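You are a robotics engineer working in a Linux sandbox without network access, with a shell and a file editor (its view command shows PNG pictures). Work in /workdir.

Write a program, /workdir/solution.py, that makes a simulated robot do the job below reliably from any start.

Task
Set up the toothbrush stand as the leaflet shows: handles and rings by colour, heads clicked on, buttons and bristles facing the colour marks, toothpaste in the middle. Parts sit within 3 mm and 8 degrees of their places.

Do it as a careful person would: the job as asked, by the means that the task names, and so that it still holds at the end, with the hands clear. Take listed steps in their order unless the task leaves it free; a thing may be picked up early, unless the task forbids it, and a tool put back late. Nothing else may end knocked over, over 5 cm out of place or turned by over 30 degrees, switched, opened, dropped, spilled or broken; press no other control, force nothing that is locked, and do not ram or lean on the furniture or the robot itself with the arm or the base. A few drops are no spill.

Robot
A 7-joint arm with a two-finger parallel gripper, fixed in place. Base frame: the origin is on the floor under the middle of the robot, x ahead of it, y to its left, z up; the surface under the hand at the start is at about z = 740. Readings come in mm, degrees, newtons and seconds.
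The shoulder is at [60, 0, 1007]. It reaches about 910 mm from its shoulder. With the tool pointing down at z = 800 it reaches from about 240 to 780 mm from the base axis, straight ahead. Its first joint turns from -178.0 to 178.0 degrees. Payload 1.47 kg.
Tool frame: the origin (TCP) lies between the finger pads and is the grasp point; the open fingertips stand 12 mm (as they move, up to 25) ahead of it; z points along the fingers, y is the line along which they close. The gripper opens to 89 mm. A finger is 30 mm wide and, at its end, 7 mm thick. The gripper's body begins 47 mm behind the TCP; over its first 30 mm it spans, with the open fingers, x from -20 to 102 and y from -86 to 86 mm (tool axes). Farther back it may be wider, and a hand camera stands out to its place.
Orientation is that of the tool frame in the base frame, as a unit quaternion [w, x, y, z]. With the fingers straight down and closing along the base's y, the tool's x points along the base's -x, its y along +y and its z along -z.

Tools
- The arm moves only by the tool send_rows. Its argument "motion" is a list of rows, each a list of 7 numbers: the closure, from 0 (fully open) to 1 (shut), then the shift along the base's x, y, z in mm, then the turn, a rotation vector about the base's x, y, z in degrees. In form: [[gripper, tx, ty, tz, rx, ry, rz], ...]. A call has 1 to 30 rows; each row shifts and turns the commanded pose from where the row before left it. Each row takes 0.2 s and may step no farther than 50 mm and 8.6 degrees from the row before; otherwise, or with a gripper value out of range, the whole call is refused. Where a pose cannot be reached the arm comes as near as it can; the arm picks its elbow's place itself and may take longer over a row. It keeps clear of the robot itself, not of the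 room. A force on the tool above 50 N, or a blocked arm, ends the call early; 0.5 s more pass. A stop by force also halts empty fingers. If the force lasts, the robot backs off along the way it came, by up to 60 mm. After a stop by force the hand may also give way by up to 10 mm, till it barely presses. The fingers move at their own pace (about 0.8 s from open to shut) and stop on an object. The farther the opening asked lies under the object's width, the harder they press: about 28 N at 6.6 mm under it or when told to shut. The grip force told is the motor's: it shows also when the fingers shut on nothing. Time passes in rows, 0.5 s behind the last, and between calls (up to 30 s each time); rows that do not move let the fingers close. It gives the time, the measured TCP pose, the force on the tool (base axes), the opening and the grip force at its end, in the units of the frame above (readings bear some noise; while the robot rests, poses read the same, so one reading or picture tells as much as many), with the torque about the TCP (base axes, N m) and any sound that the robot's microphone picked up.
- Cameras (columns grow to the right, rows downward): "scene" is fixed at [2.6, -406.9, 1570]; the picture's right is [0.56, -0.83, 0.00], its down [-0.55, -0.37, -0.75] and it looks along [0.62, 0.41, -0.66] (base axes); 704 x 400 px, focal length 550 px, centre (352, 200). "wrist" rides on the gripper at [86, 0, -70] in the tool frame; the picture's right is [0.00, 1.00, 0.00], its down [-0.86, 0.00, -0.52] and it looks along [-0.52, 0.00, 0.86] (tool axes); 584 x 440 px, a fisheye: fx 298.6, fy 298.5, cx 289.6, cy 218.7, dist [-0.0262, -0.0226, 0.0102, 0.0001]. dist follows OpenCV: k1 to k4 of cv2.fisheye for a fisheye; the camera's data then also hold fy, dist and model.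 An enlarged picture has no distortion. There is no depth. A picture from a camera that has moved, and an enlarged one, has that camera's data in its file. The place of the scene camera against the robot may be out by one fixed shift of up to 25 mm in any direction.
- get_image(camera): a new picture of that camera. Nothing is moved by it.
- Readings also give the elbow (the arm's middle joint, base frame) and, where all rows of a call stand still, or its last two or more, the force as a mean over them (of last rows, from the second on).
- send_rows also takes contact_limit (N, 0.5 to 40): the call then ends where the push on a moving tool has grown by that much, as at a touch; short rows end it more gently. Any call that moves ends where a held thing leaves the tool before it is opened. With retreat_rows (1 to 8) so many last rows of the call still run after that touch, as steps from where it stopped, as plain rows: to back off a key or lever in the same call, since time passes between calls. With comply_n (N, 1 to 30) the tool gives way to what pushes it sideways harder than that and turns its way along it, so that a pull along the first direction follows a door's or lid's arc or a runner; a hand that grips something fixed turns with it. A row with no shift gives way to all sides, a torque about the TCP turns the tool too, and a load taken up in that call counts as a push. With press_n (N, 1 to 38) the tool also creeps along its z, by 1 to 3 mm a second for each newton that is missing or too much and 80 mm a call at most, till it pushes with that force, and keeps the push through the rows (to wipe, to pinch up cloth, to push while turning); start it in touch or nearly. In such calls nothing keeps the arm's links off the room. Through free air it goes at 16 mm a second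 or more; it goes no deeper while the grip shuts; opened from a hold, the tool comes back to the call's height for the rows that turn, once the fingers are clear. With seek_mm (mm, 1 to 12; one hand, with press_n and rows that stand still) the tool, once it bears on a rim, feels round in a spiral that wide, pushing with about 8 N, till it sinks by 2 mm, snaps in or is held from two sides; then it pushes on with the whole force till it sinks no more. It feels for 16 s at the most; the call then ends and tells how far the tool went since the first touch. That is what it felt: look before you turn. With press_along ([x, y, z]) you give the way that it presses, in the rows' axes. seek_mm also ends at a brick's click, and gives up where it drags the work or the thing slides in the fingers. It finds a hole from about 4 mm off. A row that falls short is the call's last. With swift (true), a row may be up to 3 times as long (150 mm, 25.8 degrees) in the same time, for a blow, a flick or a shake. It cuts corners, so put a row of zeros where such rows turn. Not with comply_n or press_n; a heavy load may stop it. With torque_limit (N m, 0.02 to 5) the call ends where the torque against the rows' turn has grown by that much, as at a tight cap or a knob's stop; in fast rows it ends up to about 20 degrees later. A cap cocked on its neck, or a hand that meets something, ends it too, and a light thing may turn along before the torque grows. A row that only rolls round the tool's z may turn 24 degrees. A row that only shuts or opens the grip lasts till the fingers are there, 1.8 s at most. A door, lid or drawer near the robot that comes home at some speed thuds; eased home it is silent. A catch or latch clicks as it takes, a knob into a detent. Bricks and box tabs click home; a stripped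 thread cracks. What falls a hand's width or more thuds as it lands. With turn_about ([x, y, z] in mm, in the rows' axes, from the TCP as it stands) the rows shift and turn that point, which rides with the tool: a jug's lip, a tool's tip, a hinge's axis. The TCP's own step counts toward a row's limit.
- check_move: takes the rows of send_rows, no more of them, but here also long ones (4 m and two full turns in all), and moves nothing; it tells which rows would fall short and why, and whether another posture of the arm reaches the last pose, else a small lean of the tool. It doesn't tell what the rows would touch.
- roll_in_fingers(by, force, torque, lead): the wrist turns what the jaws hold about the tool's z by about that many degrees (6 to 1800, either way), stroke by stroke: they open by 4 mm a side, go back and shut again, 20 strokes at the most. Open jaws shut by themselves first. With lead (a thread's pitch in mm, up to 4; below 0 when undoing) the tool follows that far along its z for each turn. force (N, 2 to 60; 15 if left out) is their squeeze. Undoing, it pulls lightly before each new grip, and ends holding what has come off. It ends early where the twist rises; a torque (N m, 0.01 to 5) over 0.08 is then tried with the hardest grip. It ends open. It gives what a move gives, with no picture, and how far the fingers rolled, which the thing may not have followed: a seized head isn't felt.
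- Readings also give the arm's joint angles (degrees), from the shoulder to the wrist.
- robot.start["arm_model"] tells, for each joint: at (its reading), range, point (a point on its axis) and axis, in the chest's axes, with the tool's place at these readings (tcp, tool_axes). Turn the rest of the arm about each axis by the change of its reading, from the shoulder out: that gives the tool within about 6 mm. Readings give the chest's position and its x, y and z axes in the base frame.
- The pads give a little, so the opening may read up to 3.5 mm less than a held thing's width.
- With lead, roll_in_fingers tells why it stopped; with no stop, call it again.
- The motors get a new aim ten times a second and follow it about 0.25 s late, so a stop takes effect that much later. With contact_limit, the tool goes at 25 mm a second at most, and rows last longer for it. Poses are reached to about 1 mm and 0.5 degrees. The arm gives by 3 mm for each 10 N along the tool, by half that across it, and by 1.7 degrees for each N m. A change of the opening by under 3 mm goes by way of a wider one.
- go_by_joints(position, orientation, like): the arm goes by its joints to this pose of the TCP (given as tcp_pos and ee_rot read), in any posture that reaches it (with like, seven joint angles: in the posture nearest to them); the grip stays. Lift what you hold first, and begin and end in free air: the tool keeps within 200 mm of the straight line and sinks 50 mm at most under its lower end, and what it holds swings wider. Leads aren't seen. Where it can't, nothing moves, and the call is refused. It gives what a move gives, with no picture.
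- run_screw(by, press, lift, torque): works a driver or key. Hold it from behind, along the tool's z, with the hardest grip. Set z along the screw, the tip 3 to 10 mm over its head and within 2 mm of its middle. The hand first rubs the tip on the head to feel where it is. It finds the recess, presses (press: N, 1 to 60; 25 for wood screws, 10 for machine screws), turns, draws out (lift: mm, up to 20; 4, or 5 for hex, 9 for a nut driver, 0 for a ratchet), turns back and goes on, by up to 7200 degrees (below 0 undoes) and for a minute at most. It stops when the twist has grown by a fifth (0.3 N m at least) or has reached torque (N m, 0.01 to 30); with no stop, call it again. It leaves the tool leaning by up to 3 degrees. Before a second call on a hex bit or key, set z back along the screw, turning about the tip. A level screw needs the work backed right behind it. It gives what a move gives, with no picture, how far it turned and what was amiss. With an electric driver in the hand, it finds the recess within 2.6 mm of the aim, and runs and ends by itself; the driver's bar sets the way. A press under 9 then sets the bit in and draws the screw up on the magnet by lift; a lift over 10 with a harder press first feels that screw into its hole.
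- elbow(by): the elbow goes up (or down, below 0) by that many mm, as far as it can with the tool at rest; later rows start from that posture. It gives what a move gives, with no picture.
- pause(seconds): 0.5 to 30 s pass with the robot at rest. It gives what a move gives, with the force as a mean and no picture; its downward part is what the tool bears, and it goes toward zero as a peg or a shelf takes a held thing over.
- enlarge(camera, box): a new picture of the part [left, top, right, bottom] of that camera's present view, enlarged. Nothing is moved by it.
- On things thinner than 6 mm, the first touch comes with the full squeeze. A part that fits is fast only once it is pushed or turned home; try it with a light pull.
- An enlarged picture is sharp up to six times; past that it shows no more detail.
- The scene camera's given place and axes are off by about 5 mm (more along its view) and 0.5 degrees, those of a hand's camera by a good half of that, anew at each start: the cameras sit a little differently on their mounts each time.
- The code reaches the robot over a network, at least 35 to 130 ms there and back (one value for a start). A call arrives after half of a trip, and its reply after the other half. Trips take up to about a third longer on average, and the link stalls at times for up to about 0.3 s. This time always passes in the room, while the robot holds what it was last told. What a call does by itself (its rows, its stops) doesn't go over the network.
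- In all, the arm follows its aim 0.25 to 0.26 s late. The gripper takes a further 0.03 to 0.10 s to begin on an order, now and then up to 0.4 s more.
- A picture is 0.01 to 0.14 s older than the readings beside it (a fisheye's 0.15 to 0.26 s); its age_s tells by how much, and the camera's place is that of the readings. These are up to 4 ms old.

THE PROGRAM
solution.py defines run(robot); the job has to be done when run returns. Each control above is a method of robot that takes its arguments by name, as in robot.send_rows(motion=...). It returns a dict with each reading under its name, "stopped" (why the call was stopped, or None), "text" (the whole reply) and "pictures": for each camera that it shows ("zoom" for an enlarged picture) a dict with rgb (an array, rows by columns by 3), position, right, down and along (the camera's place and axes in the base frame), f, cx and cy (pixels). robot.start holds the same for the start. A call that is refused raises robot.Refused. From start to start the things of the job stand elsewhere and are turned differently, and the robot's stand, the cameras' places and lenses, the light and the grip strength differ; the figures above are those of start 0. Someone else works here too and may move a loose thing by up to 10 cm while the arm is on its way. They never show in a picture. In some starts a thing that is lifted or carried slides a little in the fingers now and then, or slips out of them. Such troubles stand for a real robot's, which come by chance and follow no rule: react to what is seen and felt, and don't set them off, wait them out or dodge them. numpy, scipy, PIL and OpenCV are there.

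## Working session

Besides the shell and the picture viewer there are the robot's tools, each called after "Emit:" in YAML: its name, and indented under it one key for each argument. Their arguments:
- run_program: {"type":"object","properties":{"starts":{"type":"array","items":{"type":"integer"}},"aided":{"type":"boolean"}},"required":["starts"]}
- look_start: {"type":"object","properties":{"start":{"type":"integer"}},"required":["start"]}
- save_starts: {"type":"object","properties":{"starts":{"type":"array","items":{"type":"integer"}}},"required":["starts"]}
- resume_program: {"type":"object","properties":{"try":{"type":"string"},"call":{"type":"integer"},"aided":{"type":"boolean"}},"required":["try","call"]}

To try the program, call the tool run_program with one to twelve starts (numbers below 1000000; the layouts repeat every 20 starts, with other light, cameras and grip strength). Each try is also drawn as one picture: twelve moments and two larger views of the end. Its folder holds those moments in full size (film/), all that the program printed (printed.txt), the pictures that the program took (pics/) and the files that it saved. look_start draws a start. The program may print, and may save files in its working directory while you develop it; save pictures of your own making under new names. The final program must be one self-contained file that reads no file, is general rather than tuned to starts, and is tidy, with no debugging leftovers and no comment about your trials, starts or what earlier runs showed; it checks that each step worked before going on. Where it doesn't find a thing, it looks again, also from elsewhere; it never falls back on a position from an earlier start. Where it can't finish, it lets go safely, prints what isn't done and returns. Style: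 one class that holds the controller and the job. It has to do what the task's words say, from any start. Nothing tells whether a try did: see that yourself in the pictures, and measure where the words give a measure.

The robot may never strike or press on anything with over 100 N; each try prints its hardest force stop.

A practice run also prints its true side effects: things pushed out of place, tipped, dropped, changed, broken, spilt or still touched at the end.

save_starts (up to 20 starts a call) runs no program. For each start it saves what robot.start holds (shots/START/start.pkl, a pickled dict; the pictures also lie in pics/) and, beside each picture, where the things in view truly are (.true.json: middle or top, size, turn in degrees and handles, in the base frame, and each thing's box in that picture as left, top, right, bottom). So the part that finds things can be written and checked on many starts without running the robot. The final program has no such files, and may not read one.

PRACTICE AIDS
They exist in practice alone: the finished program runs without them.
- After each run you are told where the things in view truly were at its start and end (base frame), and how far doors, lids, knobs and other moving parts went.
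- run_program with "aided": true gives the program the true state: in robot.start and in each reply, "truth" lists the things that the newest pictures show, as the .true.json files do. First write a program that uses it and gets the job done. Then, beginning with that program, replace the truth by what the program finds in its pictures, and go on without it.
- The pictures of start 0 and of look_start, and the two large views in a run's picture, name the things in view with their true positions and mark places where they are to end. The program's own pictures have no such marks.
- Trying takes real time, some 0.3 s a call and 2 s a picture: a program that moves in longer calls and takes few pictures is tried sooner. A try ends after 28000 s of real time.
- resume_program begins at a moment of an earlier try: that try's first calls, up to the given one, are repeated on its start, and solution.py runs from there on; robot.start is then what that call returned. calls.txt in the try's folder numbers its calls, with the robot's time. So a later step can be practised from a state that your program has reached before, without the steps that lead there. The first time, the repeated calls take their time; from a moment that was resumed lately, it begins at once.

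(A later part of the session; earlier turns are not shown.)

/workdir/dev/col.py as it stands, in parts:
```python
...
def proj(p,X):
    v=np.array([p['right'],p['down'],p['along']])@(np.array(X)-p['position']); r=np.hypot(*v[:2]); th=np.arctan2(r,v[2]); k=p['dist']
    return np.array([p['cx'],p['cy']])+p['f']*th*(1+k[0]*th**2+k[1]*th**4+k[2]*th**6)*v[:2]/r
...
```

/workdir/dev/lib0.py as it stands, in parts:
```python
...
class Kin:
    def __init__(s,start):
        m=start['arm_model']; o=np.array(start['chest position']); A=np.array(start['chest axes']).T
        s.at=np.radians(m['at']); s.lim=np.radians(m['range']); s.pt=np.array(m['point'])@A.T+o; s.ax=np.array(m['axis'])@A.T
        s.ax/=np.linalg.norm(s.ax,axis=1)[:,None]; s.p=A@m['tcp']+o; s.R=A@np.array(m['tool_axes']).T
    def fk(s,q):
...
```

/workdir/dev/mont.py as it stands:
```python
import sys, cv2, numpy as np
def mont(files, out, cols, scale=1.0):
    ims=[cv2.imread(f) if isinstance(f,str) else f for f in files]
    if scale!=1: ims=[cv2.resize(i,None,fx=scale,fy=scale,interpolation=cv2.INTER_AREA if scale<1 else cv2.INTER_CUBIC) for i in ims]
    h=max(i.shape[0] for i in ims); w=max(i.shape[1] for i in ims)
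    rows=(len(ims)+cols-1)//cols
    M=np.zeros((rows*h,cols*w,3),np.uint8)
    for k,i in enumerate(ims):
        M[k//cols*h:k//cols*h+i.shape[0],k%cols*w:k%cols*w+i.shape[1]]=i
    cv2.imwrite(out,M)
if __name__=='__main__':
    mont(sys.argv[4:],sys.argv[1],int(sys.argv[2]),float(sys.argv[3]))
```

View /workdir/view/a.png

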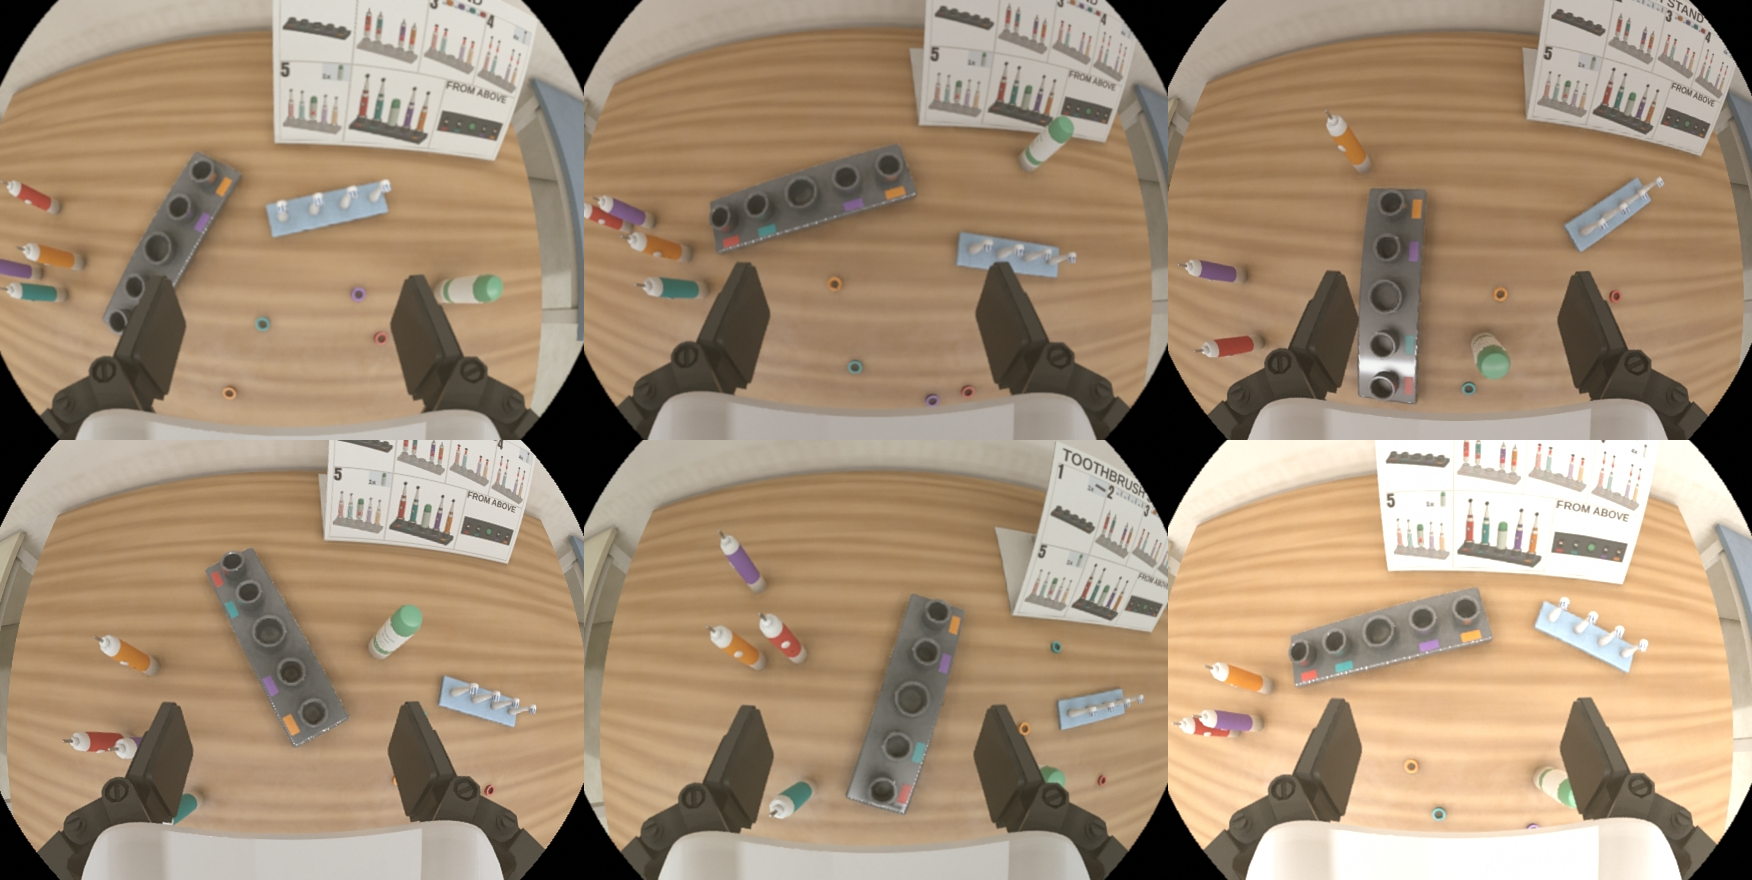

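```bash
cd /workdir; mkdir -p src; cat > src/a_shapes.py <<'E'
"""Sets up the toothbrush stand: handles, rings, heads, then the toothpaste.

Every thing is a known shape whose pose is found with the wrist camera: first by
a search over colours, then by fitting its outline to enlarged pictures. Grasps
and paths are chosen with a model of the arm and the hand. Lengths are in mm,
angles in degrees, and poses are 4 x 4 matrices in the base frame.
"""
from functools import lru_cache
from types import SimpleNamespace

import cv2
import numpy as np
from scipy.optimize import linear_sum_assignment
from scipy.spatial import ConvexHull
from scipy.spatial.transform import Rotation

# --------------------------------------------------------------------------- poses

UP = np.array([0.0, 0.0, 1.0])


def pose(position=(0, 0, 0), rotation=np.eye(3)):
    """One pose, or a stack of them."""
    position, rotation = np.asarray(position, float), np.asarray(rotation, float)
    result = np.zeros(np.broadcast_shapes(position.shape[:-1], rotation.shape[:-2]) + (4, 4))
    result[..., :3, :3], result[..., :3, 3], result[..., 3, 3] = rotation, position, 1
    return result


def turn(vector):
    """The rotation matrix of a rotation vector, or of each in a list."""
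    return Rotation.from_rotvec(np.asarray(vector, float), degrees=True).as_matrix()


def spin(angle):
    return turn(np.multiply.outer(angle, UP))


def turn_between(first, second):
    """The rotation vector that takes the first pose's axes to the second's."""
    change = second[..., :3, :3] @ np.swapaxes(first[..., :3, :3], -1, -2)
    return Rotation.from_matrix(change).as_rotvec(degrees=True)


def shifted(start, by):
    return pose(start[..., :3, 3] + by, start[..., :3, :3])


def between(first, second, fractions):
    """Poses on the straight line from the first to the second."""
    fractions = np.asarray(fractions, float)[:, None]
    return pose(first[:3, 3] + fractions * (second[:3, 3] - first[:3, 3]),
                turn(fractions * turn_between(first, second)) @ first[:3, :3])


def carried(frame, points):
    """Points given in a frame, or in each of a stack of frames, in base coordinates."""
    return points @ np.swapaxes(frame[..., :3, :3], -1, -2) + frame[..., None, :3, 3]


def length(vectors):
    return np.sqrt(np.sum(np.square(vectors), axis=-1))


def unit(vectors):
    return vectors / (length(vectors)[..., None] + 1e-12)


def bearing(vectors):
    return np.degrees(np.arctan2(vectors[..., 1], vectors[..., 0]))


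def wrapped(angle):
    return (angle + 180) % 360 - 180


def tilt_of(frame):
    return np.degrees(np.arccos(np.clip(frame[..., 2, 2], -1, 1)))


def leaning(azimuth, lean):
    """Tool axes with the fingers leaning from straight down toward an azimuth, camera on top."""
    return spin(azimuth) @ turn(np.multiply.outer(lean, [0, -1, 0])) @ np.diag([1.0, -1.0, -1.0])


# --------------------------------------------------------------------------- the kit
# A thing's origin is the middle of its foot, z is up, and its front (marks, button,
# bristles) is toward -y. It is drawn from convex pieces, and kept clear of as solids.

COLOURS = ("red", "teal", "purple", "orange")
SOCKETS = (-127.5, -65.5, 65.5, 127.5)
PEGS = (-69.0, -23.0, 23.0, 69.0)
STAND_TOP, SOCKET_FLOOR, SOCKET_RIM, RACK_TOP = 18.0, 22.0, 52.0, 10.0
SHOULDER, NECK_TOP, SHAFT_TOP = 140.0, 149.4, 167.4
MARK_Y, BUTTON_Z, BRUSH_Z = -32.5, 90.0, 64.7
LEAFLET_LEAN = 26.8


def circle(radius, z, corners=32, angles=None):
    angles = np.radians(np.arange(corners) * 360 / corners if angles is None else angles)
    return np.c_[radius * np.cos(angles), radius * np.sin(angles), np.full(len(angles), z)]


def turned(*profile, corners=32):
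    """The corners of a turned piece, from (z, radius) pairs."""
    return np.concatenate([circle(radius, z, corners) for z, radius in profile])


def block(xs, ys, zs):
    return np.array([(x, y, z) for x in xs for y in ys for z in zs], float)


def facing_front(points, x, z):
    """Lays a turned piece down so that it points to the front, with its axis at x and z."""
    return np.c_[points[:, 0] + x, -points[:, 2], points[:, 1] + z]


def piece(colour, corners, weight=1.0, sharp=True):
    """The weight is its say in the search; only sharp outlines are fitted."""
    return SimpleNamespace(colour=colour, corners=corners, weight=weight, sharp=sharp)


def column(colour, *profile, **options):
    return [piece(colour, turned(low, high), **options) for low, high in zip(profile, profile[1:])]


def handle_shape(colour):
    button = facing_front(turned((11.0, 6.0), (13.9, 6.0), (14.5, 5.2), corners=24), 0, 0)
    pieces = [piece("pale", turned((0, 12), (1.5, 13.5), (35, 13.5)), 0.3, False)]
    pieces += column(colour, (35, 13.5), (50, 13.5), (65, 13.5), (80, 13.5), (100, 13.5), (125, 12.5))
    pieces += [piece("white", button * [1, 1, 1.5] + [0, 0, BUTTON_Z], 2),
               piece("white", turned((125, 12.45), (139, 10.8), (SHOULDER, 9.8))),
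               piece("white", turned((SHOULDER, 5.5), (148.4, 5.5), (NECK_TOP, 4.5))),
               piece("steel", turned((NECK_TOP, 2), (166, 2), (SHAFT_TOP, 1.1)), 0, False)]
    return pieces, [(0, 0, 13.5, 0, 125), (0, 0, 12, 125, SHOULDER), (0, 0, 5.5, SHOULDER, NECK_TOP),
                    (0, 0, 2.5, NECK_TOP, SHAFT_TOP)], []


def ring_shape(colour):
    section = ((0, 7.2), (0, 9.4), (0.6, 10), (8.4, 10), (9, 9.4), (9, 7.2), (8.3, 6.5), (0.7, 6.5))
    pieces = [piece(colour, np.concatenate([circle(r, z, angles=start + np.array([0, 7.5, 15]))
                                            for z, r in section]))
              for start in range(0, 360, 15)]
    return pieces, [(0, 0, 10, 0, 9)], []


def head_shape(_):
    pieces = [piece("white", turned((0, 6.7), (0.5, 7.2), (10, 7.2)))]
    pieces += column("white", (10, 7.2), (25, 5.4), (40, 3.6), (58, 3.15))
    pieces += [piece("white", facing_front(turned((-3.5, 5.9), (-2.4, 7.0), (3.4, 7.0)), 0, BRUSH_Z)),
               piece("tufts", facing_front(turned((3.4, 4.4), (10.8, 4.4)), 0, BRUSH_Z), 0, False)]
    tuft = turned((3.4, 1.1), (10.8, 1.1), corners=6)
    for number, (x, z, _) in enumerate(circle(5.3, 0, 12)):
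        colour, weight = ("bristle", 3) if number % 2 else ("tufts", 0)
        pieces.append(piece(colour, facing_front(tuft, x, BRUSH_Z + z), weight, weight > 0))
    return pieces, [(0, 0, 7.2, 0, 22), (0, 0, 5.5, 22, 40), (0, 0, 3.6, 40, 58), (0, -3.5, 9, 57.5, 72)], []


def paste_shape(_):
    pieces = [piece("pale", turned((0, 16.5), (1.5, 18), (31, 18)), 0.3, False)]
    pieces += column("green", (31, 18.05), (46, 18.05), weight=2)
    pieces += column("white", (46, 18), (68, 18), (90, 18), (112, 18))
    pieces += [piece("green", turned((112, 17.5), (128, 17.5), (138, 14.6), (140, 13), (142, 6)), 2)]
    return pieces, [(0, 0, 18, 0, 142)], []


def stand_shape(mark_colours):
    base = ((-160, 160), (-45, 45), (0, STAND_TOP))
    sockets = [(x, 0, 18.5, STAND_TOP, SOCKET_RIM) for x in SOCKETS] + [(0, 0, 23, STAND_TOP, 44)]
    pieces = [piece("dark", block((x, x + 40), *base[1:]), 1, False) for x in range(-160, 160, 40)]
    pieces += [piece("dark", turned((low, r), (high, r)) + [x, y, 0], 0.3, False) for x, y, r, low, high in sockets]
    pieces += [piece(colour, block((x - 14, x + 14), (MARK_Y - 6.5, MARK_Y + 6.5), (STAND_TOP, STAND_TOP + 0.2)), 12)
               for x, colour in zip(SOCKETS, mark_colours)]
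    return pieces, sockets, [(np.eye(3), base)]


def rack_shape(_):
    base = ((-90, 90), (-25, 25), (0, RACK_TOP))
    pieces = [piece("blue", block((x, x + 30), *base[1:])) for x in range(-90, 90, 30)]
    return pieces, [(x, 0, 2, RACK_TOP, 22) for x in PEGS], [(np.eye(3), base)]


def leaflet_shape(_):
    lean = turn([-LEAFLET_LEAN, 0, 0])
    pieces = [piece("paper", block((x, x + 70), (0, 3), (z, z + 59.4)) @ lean.T, 1, False)
              for x in range(-210, 210, 70) for z in np.arange(5) * 59.4]
    return pieces, [], [(lean, ((-210, 210), (0, 60), (0, 297))), (np.eye(3), ((-210, 210), (0, 193), (0, 5)))]


SHAPES = dict(handle=handle_shape, ring=ring_shape, head=head_shape, paste=paste_shape,
              stand=stand_shape, rack=rack_shape, leaflet=leaflet_shape)
# The diameter where a part is gripped and on which it lies, and its height.
WIDTH = dict(handle=27.0, ring=20.0, head=14.4, paste=36.0)
HEIGHT = dict(handle=SHAFT_TOP, ring=9.0, head=72.0, paste=142.0)


def surface_probes(pieces, count=260):
    """Points spread over the outside of the pieces, with their normals and colours."""
    random = np.random.default_rng(0)
    hulls = [ConvexHull(part.corners) for part in pieces]
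    total = sum(hull.area * part.weight for part, hull in zip(pieces, hulls))
    points, normals, colours = [], [], []
    for part, hull in zip(pieces, hulls):
        faces = part.corners[hull.simplices]
        areas = length(np.cross(faces[:, 1] - faces[:, 0], faces[:, 2] - faces[:, 0]))
        draws = int(8 * count * hull.area * part.weight / total)
        chosen = random.choice(len(faces), draws, p=areas / areas.sum())
        spots = np.einsum("nk,nkd->nd", random.dirichlet(np.ones(3), draws), faces[chosen])
        outward = hull.equations[chosen, :3]
        bare = np.ones(draws, bool)
        for other in hulls:
            bare &= ((spots + 0.1 * outward) @ other.equations[:, :3].T + other.equations[:, 3]).max(axis=1) > 0
        points += list(spots[bare])
        normals += list(outward[bare])
        colours += [part.colour] * int(bare.sum())
    kept = random.permutation(len(points))[:count]
    return np.array(points)[kept], np.array(normals)[kept], np.array(colours)[kept]


@lru_cache(maxsize=None)
def shape_of(kind, colour=None):
    """Cylinders are (x, y, radius, low, high); boxes are (axes, ranges along them)."""
    pieces, cylinders, boxes = SHAPES[kind](colour)
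    points, normals, colours = surface_probes(pieces)
    corners = np.concatenate([part.corners for part in pieces])
    return SimpleNamespace(pieces=pieces, cylinders=cylinders, boxes=boxes, corners=corners,
                           middle=(corners.min(axis=0) + corners.max(axis=0)) / 2,
                           points=points, normals=normals, colours=colours)


def new_thing(kind, colour=None):
    name = f"{colour} {kind}" if colour in COLOURS else kind
    return SimpleNamespace(kind=kind, colour=colour, name=name, shape=shape_of(kind, colour), pose=None)


def middle_of(thing):
    return carried(thing.pose, thing.shape.middle[None])[0]


def distance_to(thing, points):
    """Distances from points to a thing's cylinders, and to its boxes."""
    local = (points - thing.pose[:3, 3]) @ thing.pose[:3, :3]
    round_parts, flat_parts = np.full((2,) + points.shape[:-1], np.inf)
    for x, y, radius, low, high in thing.shape.cylinders:
        across = np.hypot(local[..., 0] - x, local[..., 1] - y) - radius
        along = np.maximum(low - local[..., 2], local[..., 2] - high)
        gap = np.hypot(np.maximum(across, 0), np.maximum(along, 0)) + np.minimum(np.maximum(across, along), 0)
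        round_parts = np.minimum(round_parts, gap)
    for axes, ranges in thing.shape.boxes:
        low, high = np.transpose(ranges)
        outside = np.maximum(low - local @ axes, local @ axes - high)
        flat_parts = np.minimum(flat_parts, length(np.maximum(outside, 0)) + np.minimum(outside.max(axis=-1), 0))
    return round_parts, flat_parts


# --------------------------------------------------------------------------- the hand and the arm

FULL_OPENING = 89.0
FINGER_HALF_WIDTH = 15.0
CAMERA_PLACE = np.array([86.0, 0.0, -70.0])
CAMERA_AXES = np.array([[0, 1, 0], [-0.856, 0, -0.517], [-0.517, 0, 0.856]])


def finger_joints(opening):
    """The linkage of one finger as (y, z) in the tool frame: tip, inner joint, outer joint, knuckle."""
    swing = np.arcsin((opening / 2 - 9) / 55)
    outer = np.array([opening / 2 + 26, 55 * np.cos(swing) - 91])
    knuckle = np.array([35 + 51 * np.sin(swing + 0.43), 51 * np.cos(swing + 0.43) - 91])
    return outer + [-26, 61], outer + [-15, 15], outer, knuckle


def hand_pieces(opening):
    """The hand as the wrist camera sees it."""
    tip, inner, outer, knuckle = finger_joints(opening)
    finger = [block((-16, 16), tip[0] + np.array([0.5, 7.5]), tip[1] + np.array([-40, 0])),
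              block((-9, 9), tip[0] + np.array([7.5, 14.5]), tip[1] + np.array([-45, -8]))]
    for first, second, half_width in ((inner, outer, 9), (outer, knuckle, 7), (inner, (20, -76), 14)):
        finger.append(np.concatenate([circle(7.5, x, 8)[:, [2, 0, 1]] + [0, *joint]
                                      for x in (-half_width, half_width) for joint in (first, second)]))
    body = [block((-21, 25), (y, y + 26), (-60, -46)) for y in range(-52, 52, 26)]
    return [corners * [1, side, 1] for corners in finger for side in (1, -1)] + body


def hand_balls(opening):
    """The hand as rows of (x, y, z, radius), and how many of them, at the front, are finger plates."""
    tip, inner, outer, knuckle = finger_joints(opening)
    plate = [(x, tip[0] + y, tip[1] - z, 0) for x in (-15, -5, 5, 15) for y in (0, 7.5) for z in (0, 13, 26, 40)]
    links = [(x, tip[0] + 10.5, tip[1] - z, 4) for x in (-5, 5) for z in (12, 22, 32, 42)]
    for first, second, xs in ((inner, outer, (-2, 2)), (outer, knuckle, (0,)), (knuckle, (35, -91), (0,)),
                              (inner, (20, -76), (-7, 7))):
        links += [(x, y, z, 7.5) for x in xs for y, z in np.linspace(first, second, 5)]
    fingers = [(x, side * y, z, r) for x, y, z, r in plate + links for side in (1, -1)]
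    body = [(x, y, -57, 10) for x in (-14, 0, 14) for y in np.linspace(-41, 41, 7)]
    body += [(0, y * (51 - r), z, r) for z, r in ((-73, 28), (-90, 31), (-110, 34), (-135, 38)) for y in (-1, 0, 1)]
    body += [(0, 0, -165, 42), (0, -45, -166, 14), (0, 45, -166, 14)]
    body += [(-46, y, z, 13) for y in (-8, 8) for z in (-90, -101, -112)]
    body += [(91, 0, -83, 22)] + [(x, 0, z, 9) for x, z in np.linspace((42, -118), (74, -97), 4)]
    return np.array(fingers + body, float), 2 * len(plate)


def arm_chain(start):
    model, chest = start["arm_model"], pose(start["chest position"], np.transpose(start["chest axes"]))
    return SimpleNamespace(at=np.array(model["at"]), limits=np.array(model["range"]),
                           points=carried(chest, np.array(model["point"])),
                           axes=unit(np.array(model["axis"]) @ chest[:3, :3].T),
                           tool=chest @ pose(model["tcp"], np.transpose(model["tool_axes"])))


def forward(chain, joints):
    """For a stack of postures: the tool's poses, and a point on and the direction of each joint's axis."""
    moved, points, axes = np.broadcast_to(np.eye(4), (len(joints), 4, 4)), [], []
    for point, axis, angle in zip(chain.points, chain.axes, (joints - chain.at).T):
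        points.append(moved[:, :3, :3] @ point + moved[:, :3, 3])
        axes.append(moved[:, :3, :3] @ axis)
        rotation = turn(np.outer(angle, axis))
        moved = moved @ pose(point - rotation @ point, rotation)
    return moved @ chain.tool, np.stack(points, axis=1), np.stack(axes, axis=1)


def inverse(chain, targets):
    """Elbow-up postures for a stack of tool poses, and whether each is reached with room to spare."""
    heading = bearing(targets[:, :3, 3] - 247 * targets[:, :3, 2] - chain.points[0])
    joints = np.tile([0.0, 20, 0, 100, 0, 50, 0], (len(targets), 1))
    joints[:, 0] = heading
    joints[:, 6] = wrapped(heading - bearing(-targets[:, :3, 1]) + 90)
    low, high = chain.limits.T + [[8], [-8]]
    low[3] = 38
    for step in range(36):
        tools, points, axes = forward(chain, joints)
        error = np.c_[targets[:, :3, 3] - tools[:, :3, 3], 300 * np.radians(turn_between(tools, targets))]
        jacobian = np.concatenate([np.cross(axes, tools[:, None, :3, 3] - points), 300 * axes], axis=2)
        pull = np.zeros_like(joints)
        pull[:, 2] = -0.5 * np.radians(joints[:, 2]) * (step < 26)
        rest = error - np.einsum("njk,nj->nk", jacobian, pull)
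        gram = np.swapaxes(jacobian, 1, 2) @ jacobian + 100 * np.eye(6)
        change = np.degrees(pull + (jacobian @ np.linalg.solve(gram, rest[..., None]))[..., 0])
        joints = np.clip(joints + change / np.maximum(1, np.abs(change).max(axis=1, keepdims=True) / 20), low, high)
    return joints, length(error) < 1


def arm_balls(chain, joints):
    """The wrist and the forearm as balls: their middles for each posture, and their radii."""
    tools, points, axes = forward(chain, joints)
    wrist, elbow = points[:, 5], points[:, 3]
    middles = [tools[:, :3, 3] - back * tools[:, :3, 2] for back in (195, 235, 260)]
    middles += [wrist + side * axes[:, 5] for side in (-35, 35)]
    middles += [wrist - back * axes[:, 4] for back in (50, 110, 170, 230, 290)] + [elbow]
    return np.stack(middles, axis=1), np.array([46, 48, 48, 50, 50, 66, 60, 56, 56, 60, 85.0])


E
cat > src/b_vision.py <<'E'
# --------------------------------------------------------------------------- pictures

# Hue, half the hue's range, least and most saturation, least and most brightness. Hue and
# saturation are of log colour ratios about white; brightness is the log of that over the wood's.
TONES = dict(red=(-10, 27, 0.3, 9, -9, 9), orange=(-64, 26, 0.56, 9, -0.6, 9), wood=(-60, 32, 0.21, 0.6, -9, 9),
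             green=(-133, 32, 0.15, 9, -9, 9), teal=(-177, 29, 0.17, 9, -9, 9), blue=(135, 35, 0.06, 0.3, -0.5, 9),
             bristle=(130, 35, 0.28, 9, -9, 9), purple=(55, 42, 0.16, 9, -9, 9), white=(0, 999, -9, 0.19, -0.35, 9),
             paper=(0, 999, -9, 0.17, -9, 9), pale=(0, 999, -9, 0.3, -0.6, 9), dark=(0, 999, -9, 0.2, -9, -0.15))
WHITE_FROM_WOOD = np.array([-0.19, 0.25])


def log_colour(rgb):
    logs = np.log(np.asarray(rgb, np.float32) + 4)
    return np.stack([logs[..., 0] - logs[..., 1], logs[..., 2] - logs[..., 1], logs.max(axis=-1)], axis=-1)


def neutral_of(rgb):
    """White's colour ratios and the wood's brightness, from a picture that mostly shows the table."""
    height, width = rgb.shape[:2]
    pixels = rgb[height // 5:height * 3 // 5, width // 4:width * 3 // 4].reshape(-1, 3)
    logs = log_colour(pixels)
    warmth = logs[:, 0] - logs[:, 1]
    wood = np.abs(warmth - np.percentile(warmth, 70)) < 0.12
    unclipped = wood & (pixels[:, 0] <= max(250, np.percentile(pixels[wood, 0], 10)))
    return np.r_[np.median(logs[unclipped, :2], axis=0) + WHITE_FROM_WOOD, np.median(logs[wood, 2])]


def likeness(colour, tones):
    """From 0 to 1, how much each of the tones (log colours less the neutral) looks like a colour."""
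    if colour == "mark":
        return np.max([likeness(each, tones) for each in COLOURS], axis=0)
    hue, spread, least, most, darkest, brightest = TONES[colour]
    saturation = np.hypot(tones[..., 0], tones[..., 1])
    margins = ((spread - np.abs(wrapped(bearing(tones) - hue))) / 14,
               (saturation - least) / (0.03 + 0.2 * max(least, 0)), (most - saturation) / 0.07,
               (tones[..., 2] - darkest) / 0.25, (brightest - tones[..., 2]) / 0.25)
    return np.clip(0.5 + np.min(margins, axis=0), 0, 1)


def new_view(picture, neutral, tool, opening):
    return SimpleNamespace(picture=picture, tool=tool, opening=opening, maps={},
                           tones=(log_colour(picture["rgb"]) - neutral).astype(np.float32),
                           origin=None, axes=None)


def aim_view(view, mount):
    """Places a view's camera, given the error of its mount (a shift and a turn in its own axes)."""
    picture = view.picture
    axes = Rotation.from_matrix([picture["right"], picture["down"], picture["along"]]).as_matrix()
    view.origin, view.axes = picture["position"] + mount[:3] @ axes, turn(mount[3:]) @ axes


def colour_map(view, colour):
    if colour not in view.maps:
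        view.maps[colour] = likeness(colour, view.tones)
    return view.maps[colour]


def bent(angle, dist):
    square = angle * angle
    return angle * (1 + square * (dist[0] + square * (dist[1] + square * (dist[2] + square * dist[3]))))


def project(view, points):
    """The pixels (column, row) at which points appear."""
    picture, local = view.picture, (points - view.origin) @ view.axes.T
    if "dist" in picture:
        off_axis = np.hypot(local[..., 0], local[..., 1]) + 1e-9
        scale = bent(np.minimum(np.arctan2(off_axis, local[..., 2]), 1.5), picture["dist"]) / off_axis
    else:
        scale = 1 / np.maximum(local[..., 2], 1)
    focal = [picture["f"], picture.get("fy", picture["f"])]
    return local[..., :2] * scale[..., None] * focal + [picture["cx"] - 0.5, picture["cy"] - 0.5]


def rays(view, pixels):
    picture = view.picture
    flat = (pixels - [picture["cx"] - 0.5, picture["cy"] - 0.5]) / picture["f"]
    if "dist" in picture:
        angles = np.linspace(0, 1.4, 200)
        flat = unit(flat) * np.tan(np.interp(length(flat), bent(angles, picture["dist"]), angles))[:, None]
    return unit(np.c_[flat, np.ones(len(flat))] @ view.axes)


def draw(view, things):
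    """Paints the hand and the things, far to near.

    Returns a picture of piece numbers (-1 where there is none) and, for each number,
    the thing (None for the hand), its piece, and the outline as pixels and as points.
    """
    height, width = view.tones.shape[:2]
    items = [(None, piece("hand", corners), view.tool) for corners in hand_pieces(view.opening)]
    items += [(thing, part, thing.pose) for thing in things for part in thing.shape.pieces]
    drawn = []
    for thing, part, frame in items:
        points = carried(frame, part.corners)
        if ((points - view.origin) @ view.axes[2]).min() < 8:
            continue
        pixels = project(view, points)
        if (pixels.max(axis=0) < 0).any() or (pixels.min(axis=0) > (width, height)).any():
            continue
        hull = cv2.convexHull(pixels.astype(np.float32), returnPoints=False)[:, 0]
        underlay = thing is not None and thing.shape.boxes and part.corners[:, 2].max() <= STAND_TOP + 1
        depth = 1e5 - part.corners[:, 2].max() if underlay else length(points.mean(axis=0) - view.origin)
        drawn.append((depth, thing, part, pixels[hull], points[hull]))
    drawn = [entry[1:] for entry in sorted(drawn, key=lambda entry: -entry[0])]
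    numbers = np.full((height, width), -1, np.int16)
    for number, (_, _, pixels, _) in enumerate(drawn):
        cv2.fillConvexPoly(numbers, np.round(pixels * 16).astype(np.int32), number, shift=4)
    return numbers, drawn


def open_ground(view, thing, others):
    """Where in a view a thing could show: not behind the hand, nor on what other things account for."""
    numbers, drawn = draw(view, others)
    hides = [owner is None or thing.pose is None or not owner.shape.boxes or owner.kind == "leaflet"
             for owner, *_ in drawn]
    if thing.pose is not None:
        reach = length(middle_of(thing) - view.origin)
        hides = [hidden and length(points.mean(axis=0) - view.origin) < reach + 10
                 for hidden, (_, _, _, points) in zip(hides, drawn)]
    covered = np.array(hides + [False])[numbers] | (view.picture["rgb"].max(axis=-1) < 12)
    ground = cv2.dilate(covered.astype(np.uint8), np.ones((3, 3))) == 0
    ground[[0, -1]], ground[:, [0, -1]] = False, False
    return ground


def agreement(shape, poses, views, grounds):
    """For each pose: how well the views' colours agree with the shape (-1 to 1), and in how many views' worth."""
    points = carried(poses, shape.points)
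    normals = shape.normals @ np.swapaxes(poses[:, :3, :3], 1, 2)
    names, which = np.unique(shape.colours, return_inverse=True)
    total, seen = np.zeros((2, len(poses)))
    for view, ground in zip(views, grounds):
        maps = np.stack([colour_map(view, name) for name in names])
        sight = view.origin - points
        distance = length(sight)
        facing = np.sum(normals * sight, axis=-1) / distance
        inside = np.where(facing > 0.2, facing, 0)
        beside = 0.5 * (np.abs(facing) < 0.3)
        rim = beside > 0
        inside[rim] = 0
        gap = 1.5 + 2 * distance / view.picture["f"]
        pixels = np.round(project(view, points + normals * (rim * gap)[..., None])).astype(int)
        columns = np.clip(pixels[..., 0], 0, ground.shape[1] - 1)
        rows = np.clip(pixels[..., 1], 0, ground.shape[0] - 1)
        like, wood = maps[which, rows, columns], colour_map(view, "wood")[rows, columns]
        votes = inside * (like - (1 - like) * (0.4 + 0.6 * wood)) + beside * (0.5 + 0.5 * wood - 1.5 * like)
        whole = (inside + beside).sum(axis=1) + 1e-6
        total += (votes * ground[rows, columns]).sum(axis=1) / whole
        seen += ((inside + beside) * ground[rows, columns]).sum(axis=1) / whole
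    return total / (seen + 0.25), seen


def climb(shape, poses, views, grounds, jitter, random, rounds=9):
    """Improves candidate poses by ever smaller random changes; returns the best and its agreement."""
    for step in range(rounds + 1):
        scores, seen = agreement(shape, poses, views, grounds)
        order = np.argsort(-scores * np.sqrt(seen + 0.1))
        if step == rounds:
            return poses[order[0]], scores[order[0]]
        best = poses[order[:max(4, 40 >> step)]]
        parents = best[np.arange(240) % len(best)]
        noise = random.normal(size=(240, 7)) * jitter * 0.75 ** step * random.uniform(0.2, 1.2, (240, 1))
        rotations = turn(noise[:, 3:6]) @ parents[:, :3, :3] @ spin(noise[:, 6])
        middles = carried(parents, shape.middle[None])[:, 0] + noise[:, :3]
        poses = np.concatenate([best, pose(middles - rotations @ shape.middle, rotations)])


def seed_poses(shape, colour, attitudes, views, grounds, random):
    """Turns each attitude at random, and slides it till one of its points of a colour meets a pixel of it."""
    origins, directions = [], []
    for view, ground in zip(views, grounds):
        mask = ((colour_map(view, colour) > 0.6) & ground).astype(np.uint8)
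        _, blobs, stats, _ = cv2.connectedComponentsWithStats(mask)
        rows, columns = np.nonzero(mask)
        area = stats[blobs[rows, columns], cv2.CC_STAT_AREA]
        kept = (area >= 5) & (random.random(len(area)) < 30 / area ** 0.7)
        directions.append(rays(view, np.c_[columns, rows][kept]))
        origins.append(np.tile(view.origin, (kept.sum(), 1)))
    origins, directions = np.concatenate(origins), np.concatenate(directions)
    downward = np.flatnonzero(directions[:, 2] < -0.25)
    if not len(downward):
        return attitudes[:0]
    chosen = random.choice(downward, len(attitudes))
    poses = pose(rotation=spin(random.uniform(0, 360, len(attitudes)))) @ attitudes
    sights = directions[chosen]
    own = np.flatnonzero(shape.colours == colour)[None].repeat(len(poses), axis=0)
    facing = np.einsum("npd,nd->np", shape.normals[own], np.einsum("nij,ni->nj", poses[:, :3, :3], -sights))
    probes = own[np.arange(len(poses)), np.argmax(facing * random.random(facing.shape), axis=1)]
    spots = np.einsum("nij,nj->ni", poses[:, :3, :3], shape.points[probes]) + poses[:, :3, 3]
    hits = origins[chosen] + sights * ((spots[:, 2] - origins[chosen, 2]) / sights[:, 2])[:, None]
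    return shifted(poses, hits - spots)


def outline(view, thing, others):
    """Points on the visible colour edges of a thing, their outward normals in the picture, and their colours."""
    numbers, drawn = draw(view, others + [thing])
    height, width = numbers.shape
    colours = np.array([part.colour for _, part, _, _ in drawn] + ["none"])
    own = np.array([owner is thing for owner, *_ in drawn] + [False])
    step = max(2.5, view.picture["f"] / length(middle_of(thing) - view.origin))
    found = [(np.zeros((0, 3)), np.zeros((0, 2)), colours[:0])]
    for number, (owner, part, pixels, points) in enumerate(drawn):
        if owner is not thing or not part.sharp:
            continue
        sides = np.roll(pixels, -1, axis=0) - pixels
        ends = np.cumsum(length(sides))
        along = np.arange(step / 2, ends[-1], step)
        side = np.searchsorted(ends, along)
        share = 1 - ((ends[side] - along) / length(sides)[side])[:, None]
        spots = points[side] + share * (np.roll(points, -1, axis=0) - points)[side]
        normals = unit(sides[side]) @ [[0, -1], [1, 0]]
        near = np.round(project(view, spots)[:, None] + normals[:, None] * [[-2], [2], [3.5]]).astype(int)
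        framed = ((near > 2) & (near < (width - 3, height - 3))).all(axis=(1, 2))
        shown = numbers[np.clip(near[..., 1], 0, height - 1), np.clip(near[..., 0], 0, width - 1)]
        alike = colours[shown] == part.colour
        kept = framed & own[shown[:, 0]] & alike[:, 0] & ~alike[:, 1:].any(axis=1) & (shown[:, 1] < number)
        found.append((spots[kept], normals[kept], colours[np.full(kept.sum(), number)]))
    return [np.concatenate(column_) for column_ in zip(*found)]


def edge_strengths(view, pixels, normals, colours, reach):
    """Along each normal: the offsets at which the given colour seems to end, and how clearly it does."""
    offsets = np.arange(-reach - 3, reach + 4)
    lines = pixels[:, None] + normals[:, None] * offsets[:, None]
    tones = 0
    for across in (-1, 0, 1):
        spots = (lines + across * normals[:, None, ::-1] * [1, -1]).astype(np.float32)
        tones = tones + cv2.remap(view.tones, spots, None, cv2.INTER_LINEAR, borderMode=cv2.BORDER_REPLICATE) / 3
    like = np.zeros(tones.shape[:2])
    for colour in set(colours):
        like[colours == colour] = likeness("pale" if colour == "white" else colour, tones[colours == colour])
    rgb = np.exp(tones[..., 2:] + np.stack([tones[..., 0], 0 * like, tones[..., 1]], axis=-1)
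                 - np.maximum(0, tones[..., :2].max(axis=-1, keepdims=True)))
    slope = length(rgb[:, 2:] - rgb[:, :-2])
    before, here, after = slope[:, 1:-3], slope[:, 2:-2], slope[:, 3:-1]
    change = length((tones[:, 5:-1] - tones[:, 1:-5]) * [1.5, 1.5, 1])
    ending = np.where((colours == "white")[:, None], 1, 1 - 0.9 * like[:, 6:])
    strengths = ((here > before) & (here >= after)) * np.clip(change / 0.2 - 0.25, 0, 1) * like[:, :-6] * ending
    peaks = np.clip(0.5 * (before - after) / np.minimum(before - 2 * here + after, -1e-9), -0.5, 0.5)
    return offsets[3:-3] + peaks, strengths


def edge_terms(view, thing, others, frame, pivot, search):
    """A view's edge candidates in mm, and how each edge moves with the thing's pose and the camera's mount."""
    points, normals, colours = outline(view, thing, others)
    if len(points) < 8:
        return None
    pixels = project(view, points)
    slopes = np.stack([np.sum((project(view, points + 0.01 * axis) - pixels) * normals, axis=1) / 0.01
                       for axis in np.eye(3)], axis=1)
    scale = length(slopes)
    offsets, strengths = edge_strengths(view, pixels, normals, colours, int(np.clip(search * scale.mean(), 3, 45)))
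    slopes /= scale[:, None]
    local, local_slopes = (points - view.origin) @ view.axes.T, slopes @ view.axes.T
    jacobian = np.c_[slopes @ frame, np.radians(np.cross(points - pivot, slopes)) @ frame,
                     -local_slopes, np.radians(np.cross(local, local_slopes))]
    return SimpleNamespace(offsets=offsets / scale[:, None], strengths=strengths, jacobian=jacobian,
                           noise=0.1 + 0.25 / scale.mean())


def fit(thing, views, others, freedom, frame=np.eye(3), pivot=None, search=4.0, mount=None):
    """Moves a thing till its outline lies on the edges in the views.

    The freedom tells how far it may be off along and about the frame's axes through the pivot.
    A given mount error is refined along with it. Returns the share of the outline that met an
    edge, and how uncertain the six coordinates remain.
    """
    start = thing.pose
    pivot = middle_of(thing) if pivot is None else pivot
    stiffness = 1 / np.square(np.r_[freedom, [1e-5] * 6 if mount is None else [4, 4, 4, 0.5, 0.5, 0.5]])
    state = np.r_[np.zeros(6), np.zeros(6) if mount is None else mount]
    share, normal = 0.0, np.diag(stiffness)
    for widths in ((0.6, 0.45, 0.3, 0.2), (0.25, 0.15, 0.1, 0), (0.1, 0, 0), (0, 0)):
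        terms = [edge_terms(view, thing, others, frame, pivot + frame @ state[:3], search * (0.4 + 1.5 * widths[0]))
                 for view in views]
        terms = [term for term in terms if term]
        if not terms:
            break
        change = np.zeros(12)
        for width in np.repeat(widths, 2):
            normal, pull, met = np.diag(stiffness), -stiffness * (state + change), []
            for term in terms:
                misses = term.offsets - (term.jacobian @ change)[:, None]
                weights = term.strengths * np.exp(-0.5 * (misses / max(width * search, 2 * term.noise)) ** 2)
                met.append(weights.max(axis=1))
                weights /= (weights.sum(axis=1, keepdims=True) + 0.15) * term.noise ** 2 * 6
                normal += term.jacobian.T @ (term.jacobian * weights.sum(axis=1)[:, None])
                pull += term.jacobian.T @ (weights * misses).sum(axis=1)
            change += np.linalg.solve(normal, pull)
            share = np.concatenate(met).mean()
        state += change
        rotation = turn(frame @ state[3:6])
        thing.pose = pose(pivot + frame @ state[:3] - rotation @ pivot, rotation) @ start
        if mount is not None:
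            mount[:] = state[6:]
            for view in views:
                aim_view(view, mount)
    return share, np.sqrt(np.diag(np.linalg.inv(normal)))[:6]


E
cat > dev/common.py <<'E'
import pickle,glob,time,sys,os
sys.path.insert(0,'/workdir/dev')
for _f in sorted(glob.glob('/workdir/src/[a-c]_*.py')): exec(compile(open(_f).read(),_f,'exec'))
from mont import mont
np.set_printoptions(precision=2,suppress=True,linewidth=170)
def qR(q): return Rotation.from_quat([q[1],q[2],q[3],q[0]]).as_matrix()
def oldview(p,neutral,mount=np.zeros(6)):
    v=new_view(p,neutral,pose(p['tcp'],qR(p['rot'])),p['opening']); aim_view(v,mount); return v
def overlay(v,things,others=()):
    im=v.picture['rgb'][...,::-1].copy()
    for t in things:
        pts,n,c=outline(v,t,[o for o in others if o is not t])
        for u in project(v,pts): cv2.circle(im,tuple(np.round(u*16).astype(int)),14,(0,255,255) if t.kind!='stand' else (255,255,0),-1,cv2.LINE_AA,4)
    return im
def wire(v,things):
    im=v.picture['rgb'][...,::-1].copy(); num,dr=draw(v,things)
    own=np.array([id(o)%9973+1 for o,*_ in dr]+[0])[num].astype(np.float32)
    im[cv2.morphologyEx(own,cv2.MORPH_GRADIENT,np.ones((2,2)))>0]=(0,255,255); return im
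E
cat > dev/t1.py <<'E'
exec(open('/workdir/dev/common.py').read())
rng=np.random.default_rng(0); ims=[]
def find(th,views,known,colour,n=2500):
    g=[open_ground(v,th,known) for v in views]
    att=pose([0,0,740],np.tile(np.eye(3),(n,1,1)))
    P=seed_poses(th.shape,colour,att,views,g,rng)
    r=length(P[:,:2,3]-[60,0]); P=P[(r>250)&(r<1000)&(np.abs(P[:,1,3])<650)]
    s=length(np.ptp(th.shape.corners,axis=0)[:2])
    th.pose,sc=climb(th.shape,P,views,g,np.array([1,1,0,0,0,0,0])*(5+s/25)+[0,0,0,0,0,10 if s>100 else 40,0],rng); return sc
for d in sorted(glob.glob('runs/009_*')):
    L=pickle.load(open(d+'/log.pkl','rb'))[:3]; T={t['name']:t for p in L for t in p['truth']}
    nt=np.median([neutral_of(p['rgb']) for p in L],axis=0); V=[oldview(p,nt) for p in L]
    known=[]; out=[]; t0=time.time()
    for th,c,name in [(new_thing('leaflet'),'paper','leaflet'),(new_thing('stand',('mark',)*4),'mark','toothbrush stand')]+[(new_thing('handle',c),c,c+' toothbrush handle') for c in COLOURS]+[(new_thing('paste'),'green','toothpaste dispenser'),(new_thing('rack'),'blue','brush head rack')]+[(new_thing('ring',c),c,c+' ring') for c in COLOURS]:
        sc=find(th,V,known,c); known.append(th)
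        if name in T:
            P=th.pose[:2,3] if th.kind!='leaflet' else (th.pose@[0,96.5,0,1])[:2]
            out.append('%s %.2f/%.0f'%(th.name[:1]+th.kind[:2],sc,length(P-T[name]['centre'][:2]))+('/%.0f'%wrapped(bearing(th.pose[:3,0])-T[name]['yaw']) if th.kind in('stand','handle','leaflet') else ''))
        else: out.append('%s %.2f/?'%(th.kind[:2],sc))
    print(d[-2:],'%.0fs'%(time.time()-t0),*out); ims.append(wire(V[2],known))
mont([ims[i] for i in(1,4,5)],'view/a.png',3,1)
E
python3 dev/t1.py
```

```text
20 19s lle 0.89/10/-1 sst 0.58/3/2 rha 0.86/2/-19 tha 0.70/3/11 pha 0.79/3/41 oha 0.71/3/-70 ppa 0.70/3 rra 0.68/4 rri 0.67/2 tri 0.61/3 pri 0.67/2 ori 0.09/1
21 19s le 0.88/? sst 0.73/5/-0 rha 0.78/1/-1 tha 0.73/2/-128 pha 0.82/4/-6 oha 0.72/2/-37 ppa 0.74/5 rra 0.71/4 rri 0.71/4 tri 0.58/3 pri 0.64/2 ori 0.41/5
22 19s le 0.90/? sst 0.53/2/1 rha 0.61/11/-130 tha 0.54/218/21 pha 0.68/3/6 oha 0.83/2/7 ppa 0.53/292 rra 0.65/2 rri 0.76/1 tri 0.34/192 pri 0.18/615 ori 0.45/2
23 19s le 0.89/? sst 0.64/3/1 rha 0.57/1/26 tha 0.39/252/72 pha 0.70/44/-158 oha 0.78/3/-94 ppa 0.77/2 rra 0.64/1 rri 0.59/3 tri 0.76/3 pri 0.79/4 ori 0.47/7
24 19s le 0.85/? sst 0.57/1/1 rha 0.81/2/-36 tha 0.51/332/157 pha 0.85/1/-16 oha 0.79/2/17 ppa 0.63/4 rra 0.68/4 rri 0.73/4 tri 0.60/3 pri 0.59/4 ori 0.41/4/workdir/src/b_vision.py:163: RuntimeWarning: divide by zero encountered in remainder
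  parents = best[np.arange(240) % len(best)]
Traceback (most recent call last):
  File "/workdir/dev/t1.py", line 15, in <module>
    sc=find(th,V,known,c); known.append(th)
  File "/workdir/dev/t1.py", line 9, in find
    th.pose,sc=climb(th.shape,P,views,g,np.array([1,1,0,0,0,0,0])*(5+s/25)+[0,0,0,0,0,10 if s>100 else 40,0],rng); return sc
               ~~~~~^^^^^^^^^^^^^^^^^^^^^^^^^^^^^^^^^^^^^^^^^^^^^^^^^^^^^^^^^^^^^^^^^^^^^^^^^^^^^^^^^^^^^^^^^^^^^
  File "/workdir/src/b_vision.py", line 163, in climb
    parents = best[np.arange(240) % len(best)]
              ~~~~^^^^^^^^^^^^^^^^^^^^^^^^^^^^
IndexError: index 0 is out of bounds for axis 0 with size 0
```

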